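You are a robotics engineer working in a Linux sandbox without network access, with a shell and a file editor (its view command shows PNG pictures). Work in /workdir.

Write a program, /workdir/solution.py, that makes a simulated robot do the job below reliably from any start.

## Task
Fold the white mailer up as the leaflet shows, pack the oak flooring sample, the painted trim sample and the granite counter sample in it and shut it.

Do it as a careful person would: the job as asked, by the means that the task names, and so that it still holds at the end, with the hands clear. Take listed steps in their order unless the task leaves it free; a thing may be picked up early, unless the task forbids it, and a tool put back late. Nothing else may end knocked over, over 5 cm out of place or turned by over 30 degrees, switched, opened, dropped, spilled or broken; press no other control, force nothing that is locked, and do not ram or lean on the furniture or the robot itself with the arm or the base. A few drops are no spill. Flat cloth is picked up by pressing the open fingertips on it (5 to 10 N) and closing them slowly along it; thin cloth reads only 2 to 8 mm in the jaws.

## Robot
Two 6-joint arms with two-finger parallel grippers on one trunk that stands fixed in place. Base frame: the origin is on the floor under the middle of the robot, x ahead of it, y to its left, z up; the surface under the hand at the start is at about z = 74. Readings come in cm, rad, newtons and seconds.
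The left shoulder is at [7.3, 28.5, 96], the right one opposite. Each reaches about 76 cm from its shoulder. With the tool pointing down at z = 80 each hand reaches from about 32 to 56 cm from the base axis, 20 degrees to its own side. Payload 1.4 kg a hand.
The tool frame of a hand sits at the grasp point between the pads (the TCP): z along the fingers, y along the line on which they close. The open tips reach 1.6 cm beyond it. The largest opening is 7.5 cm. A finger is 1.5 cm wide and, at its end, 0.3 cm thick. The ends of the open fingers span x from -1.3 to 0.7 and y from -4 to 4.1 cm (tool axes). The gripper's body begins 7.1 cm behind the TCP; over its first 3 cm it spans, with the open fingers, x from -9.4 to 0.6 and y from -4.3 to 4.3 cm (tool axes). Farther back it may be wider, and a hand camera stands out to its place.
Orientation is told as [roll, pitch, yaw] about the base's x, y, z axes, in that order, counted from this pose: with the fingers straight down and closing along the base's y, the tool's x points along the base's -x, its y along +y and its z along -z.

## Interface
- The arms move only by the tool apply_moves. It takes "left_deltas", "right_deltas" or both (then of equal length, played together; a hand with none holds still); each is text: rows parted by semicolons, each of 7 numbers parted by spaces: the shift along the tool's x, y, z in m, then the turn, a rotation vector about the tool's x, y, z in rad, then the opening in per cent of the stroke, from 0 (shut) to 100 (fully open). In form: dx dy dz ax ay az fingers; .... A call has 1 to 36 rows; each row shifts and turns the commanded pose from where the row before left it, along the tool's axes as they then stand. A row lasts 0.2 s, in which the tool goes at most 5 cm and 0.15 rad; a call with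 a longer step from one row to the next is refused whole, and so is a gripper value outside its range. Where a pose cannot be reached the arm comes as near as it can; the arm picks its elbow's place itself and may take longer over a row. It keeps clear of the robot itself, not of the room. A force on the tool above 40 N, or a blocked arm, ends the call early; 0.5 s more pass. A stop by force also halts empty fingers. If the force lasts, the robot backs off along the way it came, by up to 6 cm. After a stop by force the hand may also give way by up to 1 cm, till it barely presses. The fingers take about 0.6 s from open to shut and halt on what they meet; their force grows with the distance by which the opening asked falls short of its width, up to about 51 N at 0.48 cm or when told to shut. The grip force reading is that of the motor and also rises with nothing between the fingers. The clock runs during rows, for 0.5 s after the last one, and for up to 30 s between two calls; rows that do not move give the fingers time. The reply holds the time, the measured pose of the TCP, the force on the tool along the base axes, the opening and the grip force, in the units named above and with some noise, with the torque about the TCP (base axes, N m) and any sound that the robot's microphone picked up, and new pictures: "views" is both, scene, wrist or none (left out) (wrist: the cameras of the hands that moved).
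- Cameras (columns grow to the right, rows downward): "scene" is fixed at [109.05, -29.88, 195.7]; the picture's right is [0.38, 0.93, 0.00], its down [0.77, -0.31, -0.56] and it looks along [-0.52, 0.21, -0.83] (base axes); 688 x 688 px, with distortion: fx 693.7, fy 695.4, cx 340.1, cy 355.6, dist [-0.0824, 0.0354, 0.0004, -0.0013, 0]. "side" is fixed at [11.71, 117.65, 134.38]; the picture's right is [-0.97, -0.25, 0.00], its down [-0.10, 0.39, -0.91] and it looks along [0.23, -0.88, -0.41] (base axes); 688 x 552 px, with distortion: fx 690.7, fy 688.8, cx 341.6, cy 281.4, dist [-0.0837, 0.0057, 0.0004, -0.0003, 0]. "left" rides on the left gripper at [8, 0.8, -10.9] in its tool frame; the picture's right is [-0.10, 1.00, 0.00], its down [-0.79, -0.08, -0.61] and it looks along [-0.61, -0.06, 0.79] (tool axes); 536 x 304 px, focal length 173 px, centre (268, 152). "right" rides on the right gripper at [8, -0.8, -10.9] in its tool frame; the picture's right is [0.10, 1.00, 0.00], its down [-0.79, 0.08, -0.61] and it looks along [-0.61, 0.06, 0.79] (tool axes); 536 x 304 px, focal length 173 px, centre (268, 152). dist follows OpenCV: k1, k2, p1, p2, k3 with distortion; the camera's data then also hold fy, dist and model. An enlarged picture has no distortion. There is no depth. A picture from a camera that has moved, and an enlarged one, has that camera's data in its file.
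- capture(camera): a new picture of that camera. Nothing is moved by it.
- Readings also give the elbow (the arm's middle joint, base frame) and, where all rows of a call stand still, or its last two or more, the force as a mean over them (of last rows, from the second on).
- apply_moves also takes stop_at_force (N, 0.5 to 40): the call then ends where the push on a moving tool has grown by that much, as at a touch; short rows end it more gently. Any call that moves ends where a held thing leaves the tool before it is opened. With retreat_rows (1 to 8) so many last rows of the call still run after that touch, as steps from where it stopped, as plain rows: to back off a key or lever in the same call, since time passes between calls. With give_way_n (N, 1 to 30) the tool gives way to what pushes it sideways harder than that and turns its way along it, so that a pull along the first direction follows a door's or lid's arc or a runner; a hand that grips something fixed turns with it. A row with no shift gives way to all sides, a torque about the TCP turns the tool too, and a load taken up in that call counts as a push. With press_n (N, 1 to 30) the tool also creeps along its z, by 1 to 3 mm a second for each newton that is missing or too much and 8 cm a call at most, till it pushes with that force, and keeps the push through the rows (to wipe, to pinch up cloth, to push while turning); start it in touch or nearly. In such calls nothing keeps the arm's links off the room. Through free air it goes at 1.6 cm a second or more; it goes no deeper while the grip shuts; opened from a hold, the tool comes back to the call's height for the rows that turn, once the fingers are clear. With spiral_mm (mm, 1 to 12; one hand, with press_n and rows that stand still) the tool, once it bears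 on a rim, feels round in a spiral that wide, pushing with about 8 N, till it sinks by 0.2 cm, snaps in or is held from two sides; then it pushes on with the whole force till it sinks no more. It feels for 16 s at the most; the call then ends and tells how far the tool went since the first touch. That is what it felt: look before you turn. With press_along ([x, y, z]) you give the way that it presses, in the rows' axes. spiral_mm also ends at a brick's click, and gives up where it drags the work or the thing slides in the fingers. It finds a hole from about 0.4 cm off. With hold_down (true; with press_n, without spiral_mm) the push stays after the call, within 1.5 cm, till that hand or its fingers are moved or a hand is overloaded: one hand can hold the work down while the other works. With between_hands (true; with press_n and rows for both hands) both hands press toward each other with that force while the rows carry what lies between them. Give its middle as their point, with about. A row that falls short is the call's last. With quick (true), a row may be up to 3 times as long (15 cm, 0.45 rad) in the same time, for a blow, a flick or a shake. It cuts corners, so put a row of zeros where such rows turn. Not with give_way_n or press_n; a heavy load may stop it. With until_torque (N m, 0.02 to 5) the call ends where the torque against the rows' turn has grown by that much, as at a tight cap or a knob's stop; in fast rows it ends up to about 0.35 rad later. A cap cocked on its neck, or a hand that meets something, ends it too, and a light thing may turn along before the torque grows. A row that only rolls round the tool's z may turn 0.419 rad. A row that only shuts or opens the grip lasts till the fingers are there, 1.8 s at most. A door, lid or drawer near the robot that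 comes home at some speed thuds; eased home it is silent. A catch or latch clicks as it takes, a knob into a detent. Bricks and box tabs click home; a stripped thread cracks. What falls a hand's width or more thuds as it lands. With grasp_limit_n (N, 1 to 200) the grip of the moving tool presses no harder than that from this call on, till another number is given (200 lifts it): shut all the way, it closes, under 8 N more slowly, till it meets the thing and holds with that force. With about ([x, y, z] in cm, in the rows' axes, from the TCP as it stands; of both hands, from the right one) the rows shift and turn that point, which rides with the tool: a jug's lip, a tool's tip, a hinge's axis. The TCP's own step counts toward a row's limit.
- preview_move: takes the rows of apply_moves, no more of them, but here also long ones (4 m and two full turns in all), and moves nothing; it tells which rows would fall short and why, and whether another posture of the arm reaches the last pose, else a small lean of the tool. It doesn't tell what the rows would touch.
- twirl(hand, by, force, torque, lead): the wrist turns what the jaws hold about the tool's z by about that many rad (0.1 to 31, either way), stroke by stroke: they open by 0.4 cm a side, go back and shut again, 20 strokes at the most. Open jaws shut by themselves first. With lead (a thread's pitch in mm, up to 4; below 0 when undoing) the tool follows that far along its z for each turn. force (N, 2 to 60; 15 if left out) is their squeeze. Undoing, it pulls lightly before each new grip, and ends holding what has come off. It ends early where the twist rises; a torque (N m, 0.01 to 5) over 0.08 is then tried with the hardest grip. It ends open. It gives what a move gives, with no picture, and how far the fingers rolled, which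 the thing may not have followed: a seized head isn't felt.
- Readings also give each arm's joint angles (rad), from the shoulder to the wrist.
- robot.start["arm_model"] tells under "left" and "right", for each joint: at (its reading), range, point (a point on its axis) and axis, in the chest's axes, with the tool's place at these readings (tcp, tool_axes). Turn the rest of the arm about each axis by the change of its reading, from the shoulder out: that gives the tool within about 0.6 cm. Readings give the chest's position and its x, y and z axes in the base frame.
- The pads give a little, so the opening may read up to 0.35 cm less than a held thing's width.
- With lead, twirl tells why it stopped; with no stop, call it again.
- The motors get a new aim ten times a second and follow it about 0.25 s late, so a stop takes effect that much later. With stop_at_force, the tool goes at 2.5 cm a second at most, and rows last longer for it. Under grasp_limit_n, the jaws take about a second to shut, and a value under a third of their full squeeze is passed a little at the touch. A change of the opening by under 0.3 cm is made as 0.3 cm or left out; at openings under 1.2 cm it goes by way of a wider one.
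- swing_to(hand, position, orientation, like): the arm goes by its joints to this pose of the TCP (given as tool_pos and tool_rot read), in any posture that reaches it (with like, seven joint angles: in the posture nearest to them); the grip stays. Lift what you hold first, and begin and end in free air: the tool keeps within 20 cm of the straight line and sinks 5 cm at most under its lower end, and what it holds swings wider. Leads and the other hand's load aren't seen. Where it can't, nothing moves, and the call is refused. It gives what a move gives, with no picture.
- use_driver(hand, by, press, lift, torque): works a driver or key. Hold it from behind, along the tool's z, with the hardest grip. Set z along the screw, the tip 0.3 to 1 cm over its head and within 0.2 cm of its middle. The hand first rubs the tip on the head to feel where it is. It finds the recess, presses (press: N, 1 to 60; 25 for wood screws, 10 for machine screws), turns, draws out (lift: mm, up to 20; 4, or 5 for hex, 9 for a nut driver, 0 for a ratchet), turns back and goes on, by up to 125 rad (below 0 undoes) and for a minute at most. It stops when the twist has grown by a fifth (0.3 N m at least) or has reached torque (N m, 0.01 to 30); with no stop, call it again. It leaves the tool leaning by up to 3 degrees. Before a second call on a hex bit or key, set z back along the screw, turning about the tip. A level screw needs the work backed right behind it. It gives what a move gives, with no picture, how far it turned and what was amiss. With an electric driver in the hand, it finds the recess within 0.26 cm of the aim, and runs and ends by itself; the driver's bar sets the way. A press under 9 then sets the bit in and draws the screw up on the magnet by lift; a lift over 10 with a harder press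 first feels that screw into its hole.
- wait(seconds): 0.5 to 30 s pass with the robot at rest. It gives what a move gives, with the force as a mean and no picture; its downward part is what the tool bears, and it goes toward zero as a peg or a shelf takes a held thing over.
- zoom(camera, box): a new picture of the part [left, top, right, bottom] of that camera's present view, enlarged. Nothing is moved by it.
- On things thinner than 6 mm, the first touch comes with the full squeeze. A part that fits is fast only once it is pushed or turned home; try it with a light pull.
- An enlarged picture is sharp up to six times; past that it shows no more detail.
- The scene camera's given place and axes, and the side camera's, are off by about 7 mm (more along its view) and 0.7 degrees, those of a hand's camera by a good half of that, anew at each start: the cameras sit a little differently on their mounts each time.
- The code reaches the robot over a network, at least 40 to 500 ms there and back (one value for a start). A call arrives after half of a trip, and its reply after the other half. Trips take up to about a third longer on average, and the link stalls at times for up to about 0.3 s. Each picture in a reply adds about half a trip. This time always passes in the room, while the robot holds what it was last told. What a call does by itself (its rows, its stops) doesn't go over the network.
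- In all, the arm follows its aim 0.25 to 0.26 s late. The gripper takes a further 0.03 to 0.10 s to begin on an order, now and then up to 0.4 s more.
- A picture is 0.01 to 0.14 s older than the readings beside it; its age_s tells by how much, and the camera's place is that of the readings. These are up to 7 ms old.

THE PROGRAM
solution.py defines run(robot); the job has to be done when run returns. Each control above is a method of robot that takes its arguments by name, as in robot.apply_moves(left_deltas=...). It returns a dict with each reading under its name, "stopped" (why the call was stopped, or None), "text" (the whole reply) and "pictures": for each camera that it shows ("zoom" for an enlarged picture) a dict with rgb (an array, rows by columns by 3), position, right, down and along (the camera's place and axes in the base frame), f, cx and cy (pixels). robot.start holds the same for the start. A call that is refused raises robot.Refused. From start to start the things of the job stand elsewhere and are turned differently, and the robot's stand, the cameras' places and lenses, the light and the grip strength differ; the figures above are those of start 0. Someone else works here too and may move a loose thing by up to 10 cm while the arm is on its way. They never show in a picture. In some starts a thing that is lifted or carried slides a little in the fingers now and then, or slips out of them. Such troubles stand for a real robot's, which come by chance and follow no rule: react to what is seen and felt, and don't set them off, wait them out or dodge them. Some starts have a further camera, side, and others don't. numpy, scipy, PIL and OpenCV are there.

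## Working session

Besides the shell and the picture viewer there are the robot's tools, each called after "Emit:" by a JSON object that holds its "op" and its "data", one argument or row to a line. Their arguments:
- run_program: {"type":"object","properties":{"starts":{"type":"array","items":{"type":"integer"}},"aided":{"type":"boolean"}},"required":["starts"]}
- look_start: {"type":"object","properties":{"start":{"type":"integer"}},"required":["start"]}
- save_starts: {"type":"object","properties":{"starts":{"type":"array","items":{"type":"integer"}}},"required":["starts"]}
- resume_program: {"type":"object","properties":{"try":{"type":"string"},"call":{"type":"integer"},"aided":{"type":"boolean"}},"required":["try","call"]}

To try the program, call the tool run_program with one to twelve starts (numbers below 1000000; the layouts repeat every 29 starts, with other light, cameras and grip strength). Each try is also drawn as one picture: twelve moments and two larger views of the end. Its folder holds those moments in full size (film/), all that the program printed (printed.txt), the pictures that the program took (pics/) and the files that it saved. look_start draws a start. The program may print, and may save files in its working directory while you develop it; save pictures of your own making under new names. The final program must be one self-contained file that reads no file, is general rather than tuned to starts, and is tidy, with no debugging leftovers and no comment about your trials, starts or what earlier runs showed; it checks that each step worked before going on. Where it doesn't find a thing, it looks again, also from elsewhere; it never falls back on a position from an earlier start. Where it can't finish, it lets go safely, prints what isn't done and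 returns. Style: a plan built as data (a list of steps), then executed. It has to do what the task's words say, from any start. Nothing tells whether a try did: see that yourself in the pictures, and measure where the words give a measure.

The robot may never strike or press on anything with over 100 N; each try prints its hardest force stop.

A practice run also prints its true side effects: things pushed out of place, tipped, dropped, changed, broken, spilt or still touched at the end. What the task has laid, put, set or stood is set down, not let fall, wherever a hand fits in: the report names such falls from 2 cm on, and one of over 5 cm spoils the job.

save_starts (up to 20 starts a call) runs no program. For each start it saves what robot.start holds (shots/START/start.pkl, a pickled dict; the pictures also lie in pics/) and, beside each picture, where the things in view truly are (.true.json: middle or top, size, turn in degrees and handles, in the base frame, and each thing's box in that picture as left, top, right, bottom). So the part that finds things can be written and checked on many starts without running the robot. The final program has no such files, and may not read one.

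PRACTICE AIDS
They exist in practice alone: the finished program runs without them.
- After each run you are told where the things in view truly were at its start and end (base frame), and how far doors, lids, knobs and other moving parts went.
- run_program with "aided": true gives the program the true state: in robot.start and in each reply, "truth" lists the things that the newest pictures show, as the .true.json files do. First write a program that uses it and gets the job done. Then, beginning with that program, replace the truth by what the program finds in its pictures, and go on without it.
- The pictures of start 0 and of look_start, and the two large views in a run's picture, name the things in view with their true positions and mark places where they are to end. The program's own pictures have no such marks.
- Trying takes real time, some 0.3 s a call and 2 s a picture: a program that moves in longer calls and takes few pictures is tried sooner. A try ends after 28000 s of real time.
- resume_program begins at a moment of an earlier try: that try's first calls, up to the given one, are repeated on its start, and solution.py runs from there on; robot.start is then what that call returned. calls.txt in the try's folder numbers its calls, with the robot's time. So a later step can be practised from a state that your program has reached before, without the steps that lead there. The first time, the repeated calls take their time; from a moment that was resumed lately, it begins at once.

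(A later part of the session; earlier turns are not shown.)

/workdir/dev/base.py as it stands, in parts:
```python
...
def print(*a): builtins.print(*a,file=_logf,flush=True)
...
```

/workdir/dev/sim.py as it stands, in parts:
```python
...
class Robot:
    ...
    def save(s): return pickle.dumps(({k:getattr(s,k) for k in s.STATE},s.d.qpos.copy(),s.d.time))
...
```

```bash
cd /workdir; ls runs/077_start268 runs/077_start268/film | head -50; ls runs/077_start268/pics | tail -8; for d in runs/077_start*; do echo "$d: $(cat $d/printed.txt | tr '\n' '|') previews: $(grep -c preview_move $d/calls.txt)"; done; python3 -c "
from PIL import Image
print(Image.open('runs/077_start268/film.png').size)"
```

```text
runs/077_start268:
calls.txt
film
film.png
pics
printed.txt
solution.py

runs/077_start268/film:
00_0s.png
01_25s.png
02_53s.png
03_85s.png
04_111s.png
05_146s.png
06_187s.png
07_237s.png
08_301s.png
09_399s.png
10_494s.png
11_604s.png
420_zoom.json
420_zoom.png
426_left.json
426_left.png
427_right.json
427_right.png
428_zoom.json
428_zoom.png
runs/077_start268: The mailer is folded, packed and shut.| previews: 2
runs/077_start269: The mailer is folded, packed and shut.| previews: 2
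runs/077_start270: The mailer is folded, packed and shut.| previews: 2
runs/077_start271: The mailer is folded, packed and shut.| previews: 2
runs/077_start272: The mailer is folded, packed and shut.| previews: 2
runs/077_start273: The mailer is folded, packed and shut.| previews: 2
runs/077_start274: The mailer is folded, packed and shut.| previews: 2
runs/077_start275: The mailer is folded, packed and shut.| previews: 2
runs/077_start276: The mailer is folded, packed and shut.| previews: 2
runs/077_start277: The mailer is folded, packed and shut.| previews: 2
runs/077_start278: The mailer is folded, packed and shut.| previews: 2
runs/077_start279: The mailer is folded, packed and shut.| previews: 3
(1280, 1000)
```

View /workdir/runs/077_start274/film.png

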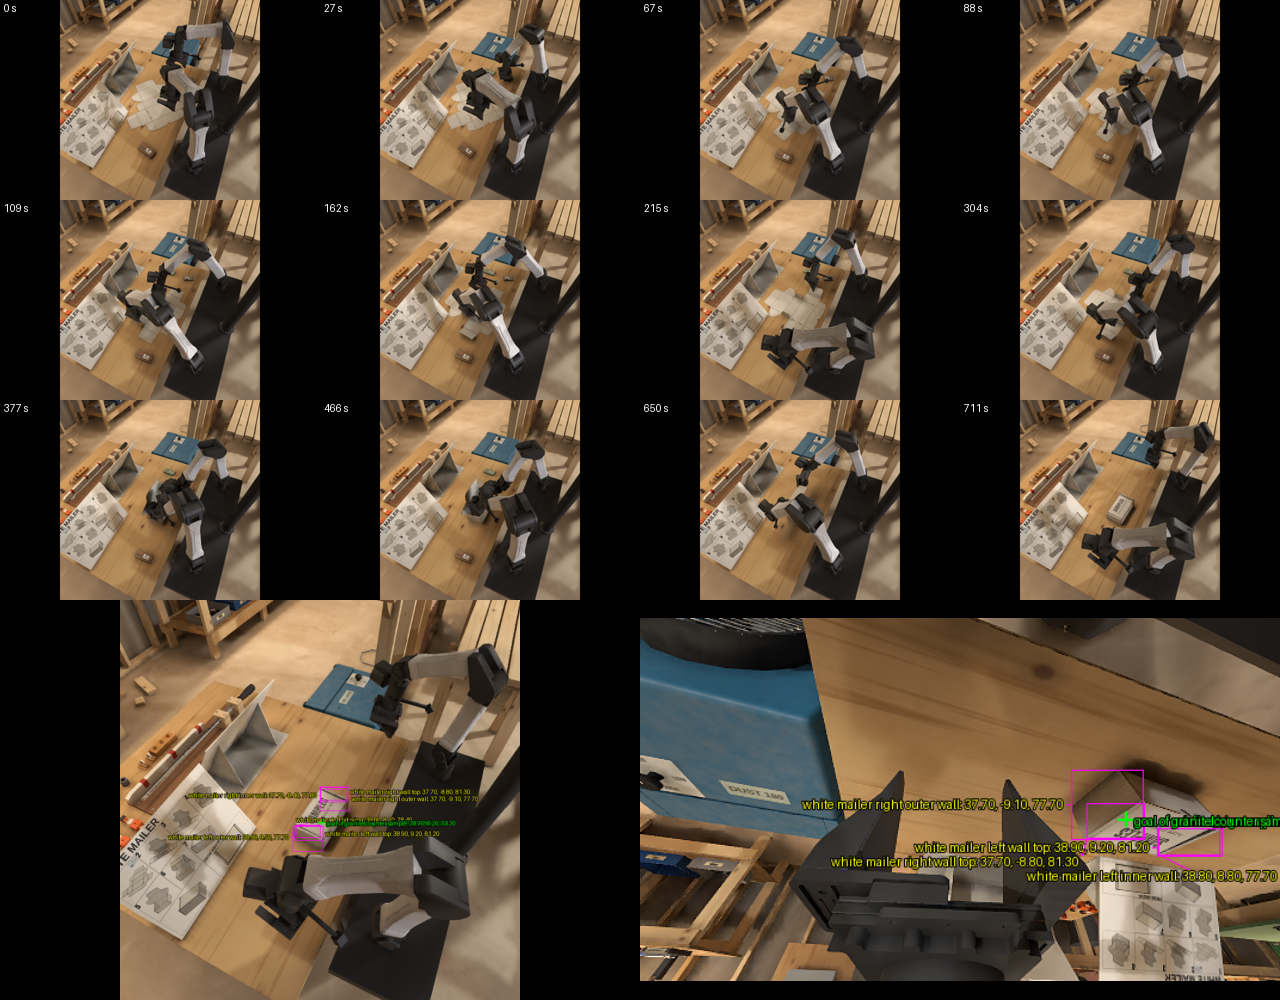

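```bash
cd /workdir; python3 - <<'E'
import glob
from PIL import Image, ImageDraw
ds=sorted(glob.glob('runs/077_start*'))
W=400
M=Image.new('RGB',(4*W,3*W))
for i,d in enumerate(ds):
    f=sorted(glob.glob(d+'/pics/*_zoom.png'))[-1]
    im=Image.open(f).convert('RGB'); im.thumbnail((W,W))
    ImageDraw.Draw(im).text((4,4),d[-3:],fill=(255,255,0))
    M.paste(im,((i%4)*W,(i//4)*W))
M.save('/tmp/end077.png')
E
grep -n preview_move runs/077_start279/calls.txt | cut -c1-120; grep -n preview_move runs/077_start278/calls.txt | cut -c1-120; grep -n "preview_move" solution.py; for d in runs/077_start*; do echo $d $(grep -ci "thud\|stopped\|slip\|left the" $d/calls.txt); done; head -5 runs/077_start279/calls.txt | cut -c1-200
```

```text
188:188 291.1 s preview_move
213:213 329.5 s preview_move
331:331 509.2 s preview_move
176:176 293.0 s preview_move
205:205 345.4 s preview_move
329:        return "fall short" not in self.robot.preview_move(**{arm.name + "_deltas": rows})["text"]
runs/077_start268 0
runs/077_start269 0
runs/077_start270 0
runs/077_start271 0
runs/077_start272 0
runs/077_start273 0
runs/077_start274 0
runs/077_start275 0
runs/077_start276 0
runs/077_start277 0
runs/077_start278 0
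runs/077_start279 0
1 3.1 s apply_moves
2 3.4 s capture
3 3.8 s capture
4 4.1 s zoom
5 8.1 s apply_moves
```

View /tmp/end077.png

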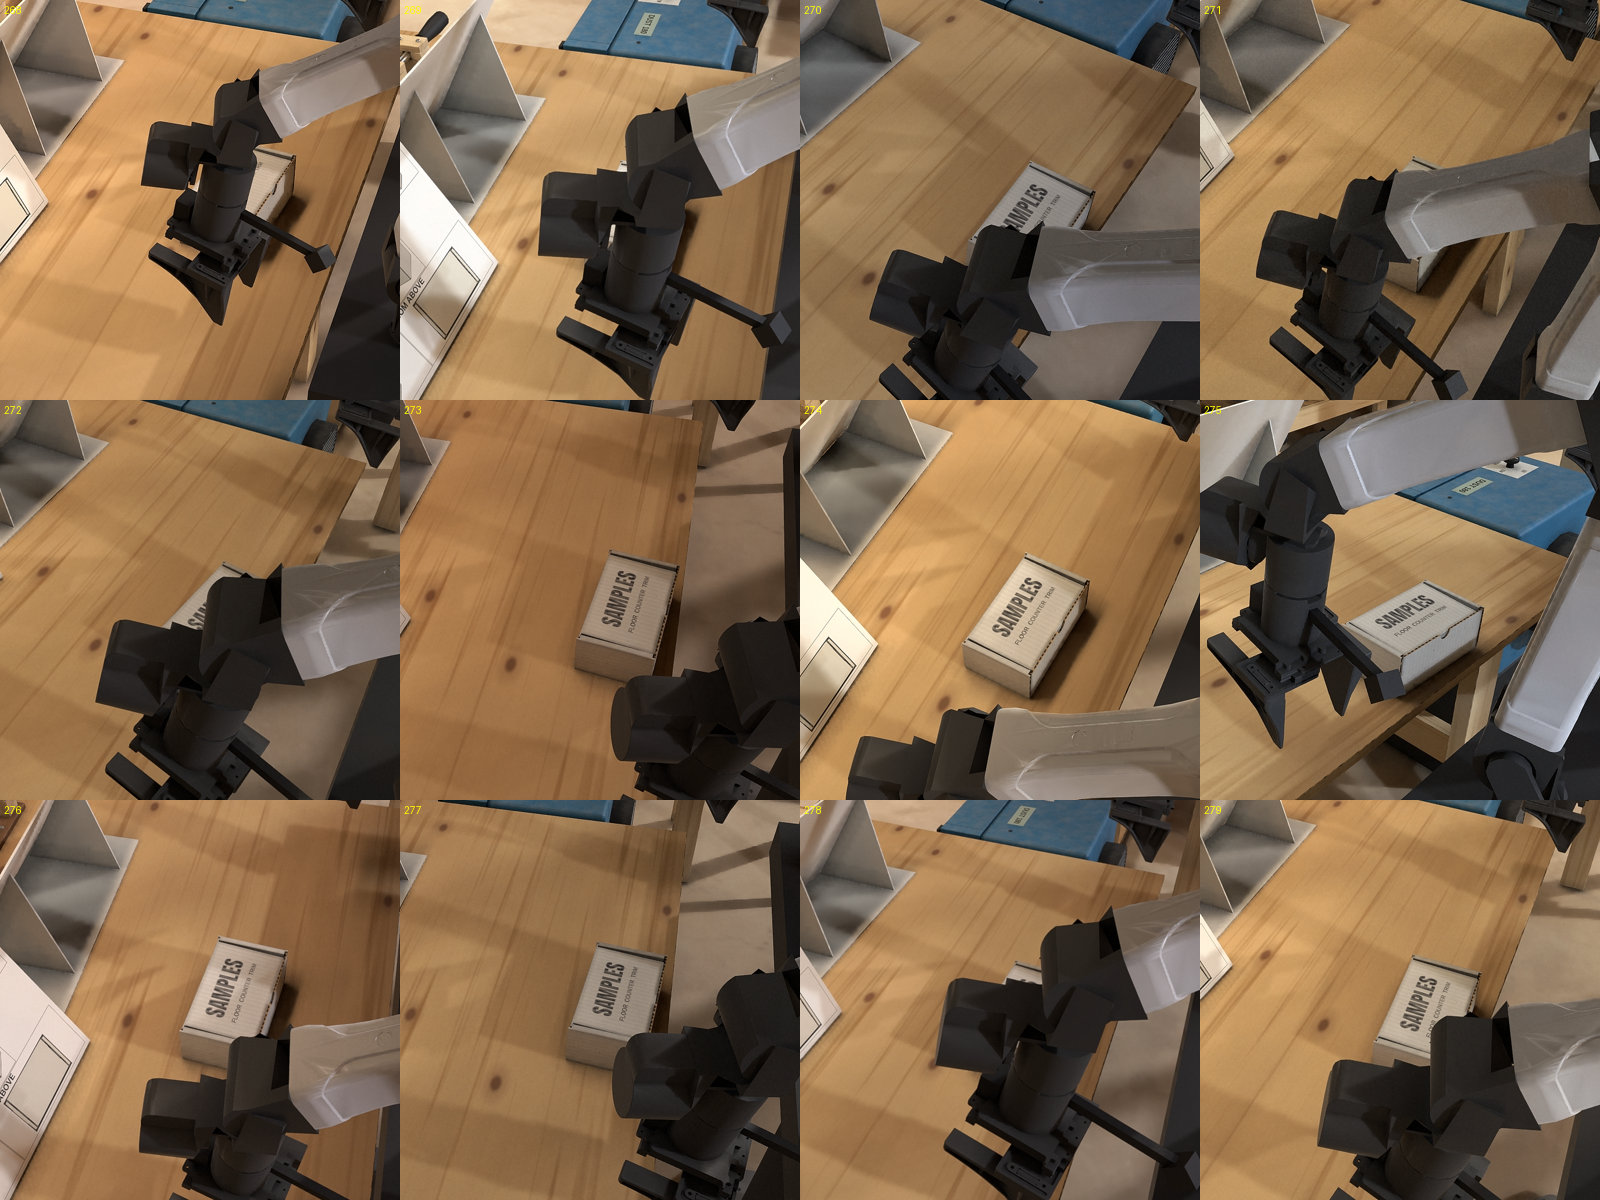

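```bash
cd /workdir; python3 - <<'E'
import glob
from PIL import Image, ImageDraw
ds=sorted(glob.glob('runs/077_start*'))
W,H=536,304
M=Image.new('RGB',(3*W,4*H))
for i,d in enumerate(ds):
    f=sorted(glob.glob(d+'/pics/*_left.png'))[-1]
    im=Image.open(f).convert('RGB')
    ImageDraw.Draw(im).text((4,4),d[-3:],fill=(255,255,0))
    M.paste(im,((i%3)*W,(i//3)*H))
M.save('/tmp/end077l.png')
E
sed -n 285,350p runs/077_start279/calls.txt | tr '\n' ';'; echo; echo; sed -n 285,345p runs/077_start278/calls.txt | tr '\n' ';'; echo; sed -n 318,335p solution.py; grep -n "reaches(\|can_reach\|def reach" solution.py
```

```text
285 443.3 s zoom;286 445.8 s apply_moves;287 451.0 s apply_moves;288 451.3 s capture;289 451.6 s capture;290 452.1 s zoom;291 455.9 s apply_moves;292 456.2 s capture;293 456.6 s capture;294 457.0 s zoom;295 459.4 s apply_moves;296 460.7 s apply_moves;297 461.8 s apply_moves;298 463.2 s apply_moves;299 464.6 s apply_moves;300 466.9 s apply_moves;301 469.5 s apply_moves;302 471.1 s apply_moves;303 471.3 s capture;304 471.7 s capture;305 472.0 s zoom;306 474.9 s apply_moves;307 475.2 s capture;308 475.6 s capture;309 476.0 s zoom;310 478.9 s apply_moves;311 480.8 s apply_moves;312 482.1 s apply_moves;313 483.2 s apply_moves;314 484.4 s apply_moves;315 485.6 s apply_moves;316 490.9 s apply_moves;317 494.1 s apply_moves;318 494.3 s capture;319 494.7 s capture;320 495.1 s zoom;321 498.0 s apply_moves;322 498.3 s capture;323 498.7 s capture;324 499.0 s zoom;325 501.5 s apply_moves;326 502.7 s apply_moves;327 503.9 s apply_moves;328 505.2 s apply_moves;329 506.6 s apply_moves;330 508.9 s apply_moves;331 509.2 s preview_move;332 511.4 s apply_moves;333 511.7 s capture;334 512.1 s capture;335 512.5 s zoom;336 515.1 s apply_moves;337 515.3 s capture;338 515.9 s capture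;339 516.3 s zoom;340 518.7 s apply_moves;341 519.9 s apply_moves;342 521.1 s apply_moves;343 522.5 s apply_moves;344 523.9 s apply_moves;345 526.3 s apply_moves;346 530.0 s wait;347 532.8 s apply_moves;348 533.1 s capture;349 533.5 s capture;350 533.9 s zoom;

285 482.1 s zoom;286 486.1 s apply_moves;287 486.5 s capture;288 487.1 s capture;289 487.6 s zoom;290 490.1 s apply_moves;291 491.4 s apply_moves;292 493.1 s apply_moves;293 494.6 s apply_moves;294 496.1 s apply_moves;295 498.6 s apply_moves;296 501.4 s apply_moves;297 503.1 s apply_moves;298 503.5 s capture;299 504.0 s capture;300 504.6 s zoom;301 507.3 s apply_moves;302 507.8 s capture;303 508.3 s capture;304 508.9 s zoom;305 511.9 s apply_moves;306 513.4 s apply_moves;307 514.6 s apply_moves;308 515.9 s apply_moves;309 517.1 s apply_moves;310 518.4 s apply_moves;311 519.7 s apply_moves;312 525.2 s apply_moves;313 528.5 s apply_moves;314 528.8 s capture;315 529.3 s capture;316 529.9 s zoom;317 533.1 s apply_moves;318 533.5 s capture;319 534.0 s capture;320 534.5 s zoom;321 537.1 s apply_moves;322 538.4 s apply_moves;323 539.6 s apply_moves;324 541.1 s apply_moves;325 542.6 s apply_moves;326 545.6 s apply_moves;327 549.4 s wait;328 552.3 s apply_moves;329 552.6 s capture;330 553.1 s capture;331 553.6 s zoom;332 556.8 s apply_moves;333 557.2 s capture;334 557.8 s capture;335 558.3 s zoom;336 562.9 s apply_moves;337 563.2 s capture;338 563.9 s capture;339 564.4 s zoom;340 569.2 s apply_moves;341 569.6 s capture;342 570.1 s capture;343 570.7 s zoom;344 573.6 s apply_moves;345 576.9 s apply_moves;
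            short = re.findall(r"(left|right) hand out of reach.*?row (\d+).*?short by ([\d.]+) cm and ([\d.]+) rad", reply["text"])
            if short:
                row, lacks = min(int(found[1]) for found in short), {name: (float(cm), float(rad)) for name, _, cm, rad in short}
                for side in rows:
                    self.arms[side].fall_back(trail[side][row - 1], trail[side][row], lacks.get(NAME[side], (0, 0)))
                raise Trouble("the %s hand fell short" % short[0][0])

    def allows(self, side, *keys):
        """Whether an arm can be told these keys; a hard push takes its order far beyond where the hand stands."""
        arm = copy(self.arms[side])
        rows = ";".join(map(arm.row, arm.between(keys)))
        return "fall short" not in self.robot.preview_move(**{arm.name + "_deltas": rows})["text"]

    def settle(self, side):
        """In free air, takes up what the arm lacks to its key. After a stop, it is the last order that is in doubt."""
        arm = self.arms[side]
        if arm.adrift:
            arm.told, arm.adrift = arm.chain(arm.joints + arm.trim + arm.lead)[:2], False
951:    def reaching(self, side, turn, *points):
987:    def reach(self, keys, height=9):
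```

View /tmp/end077l.png

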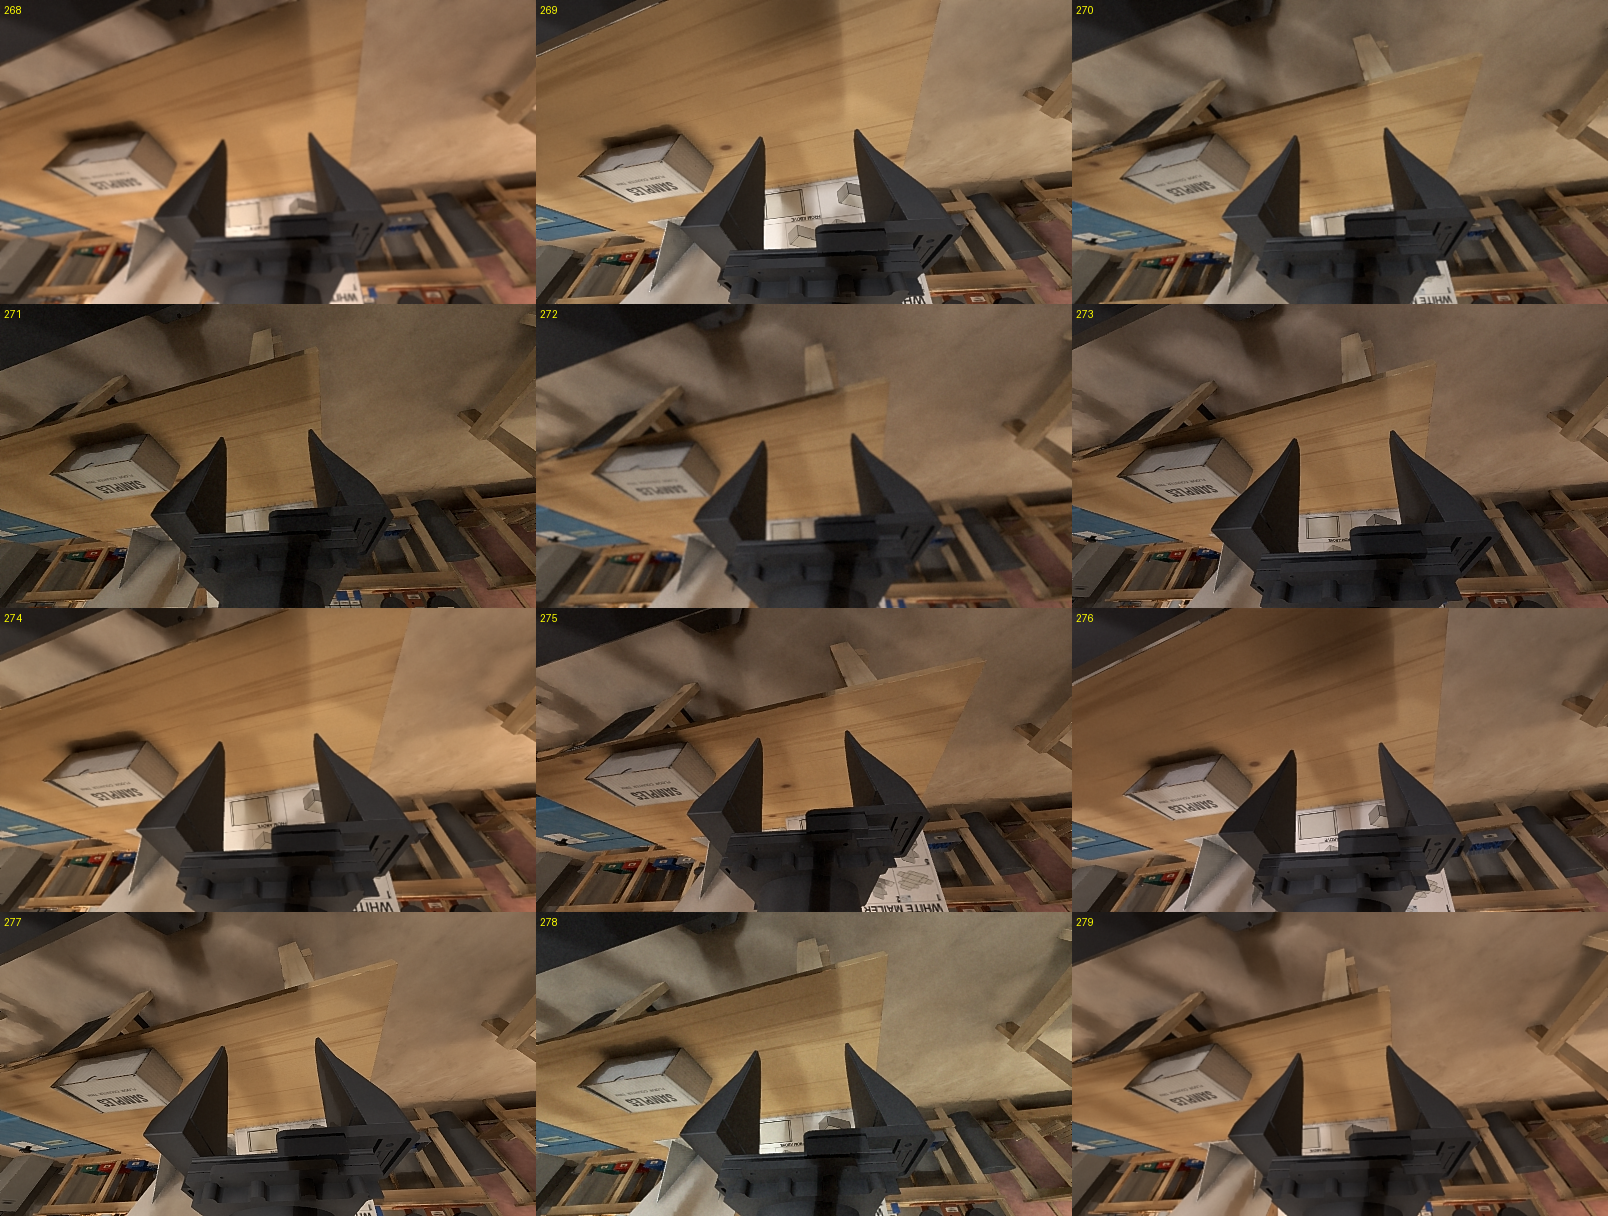

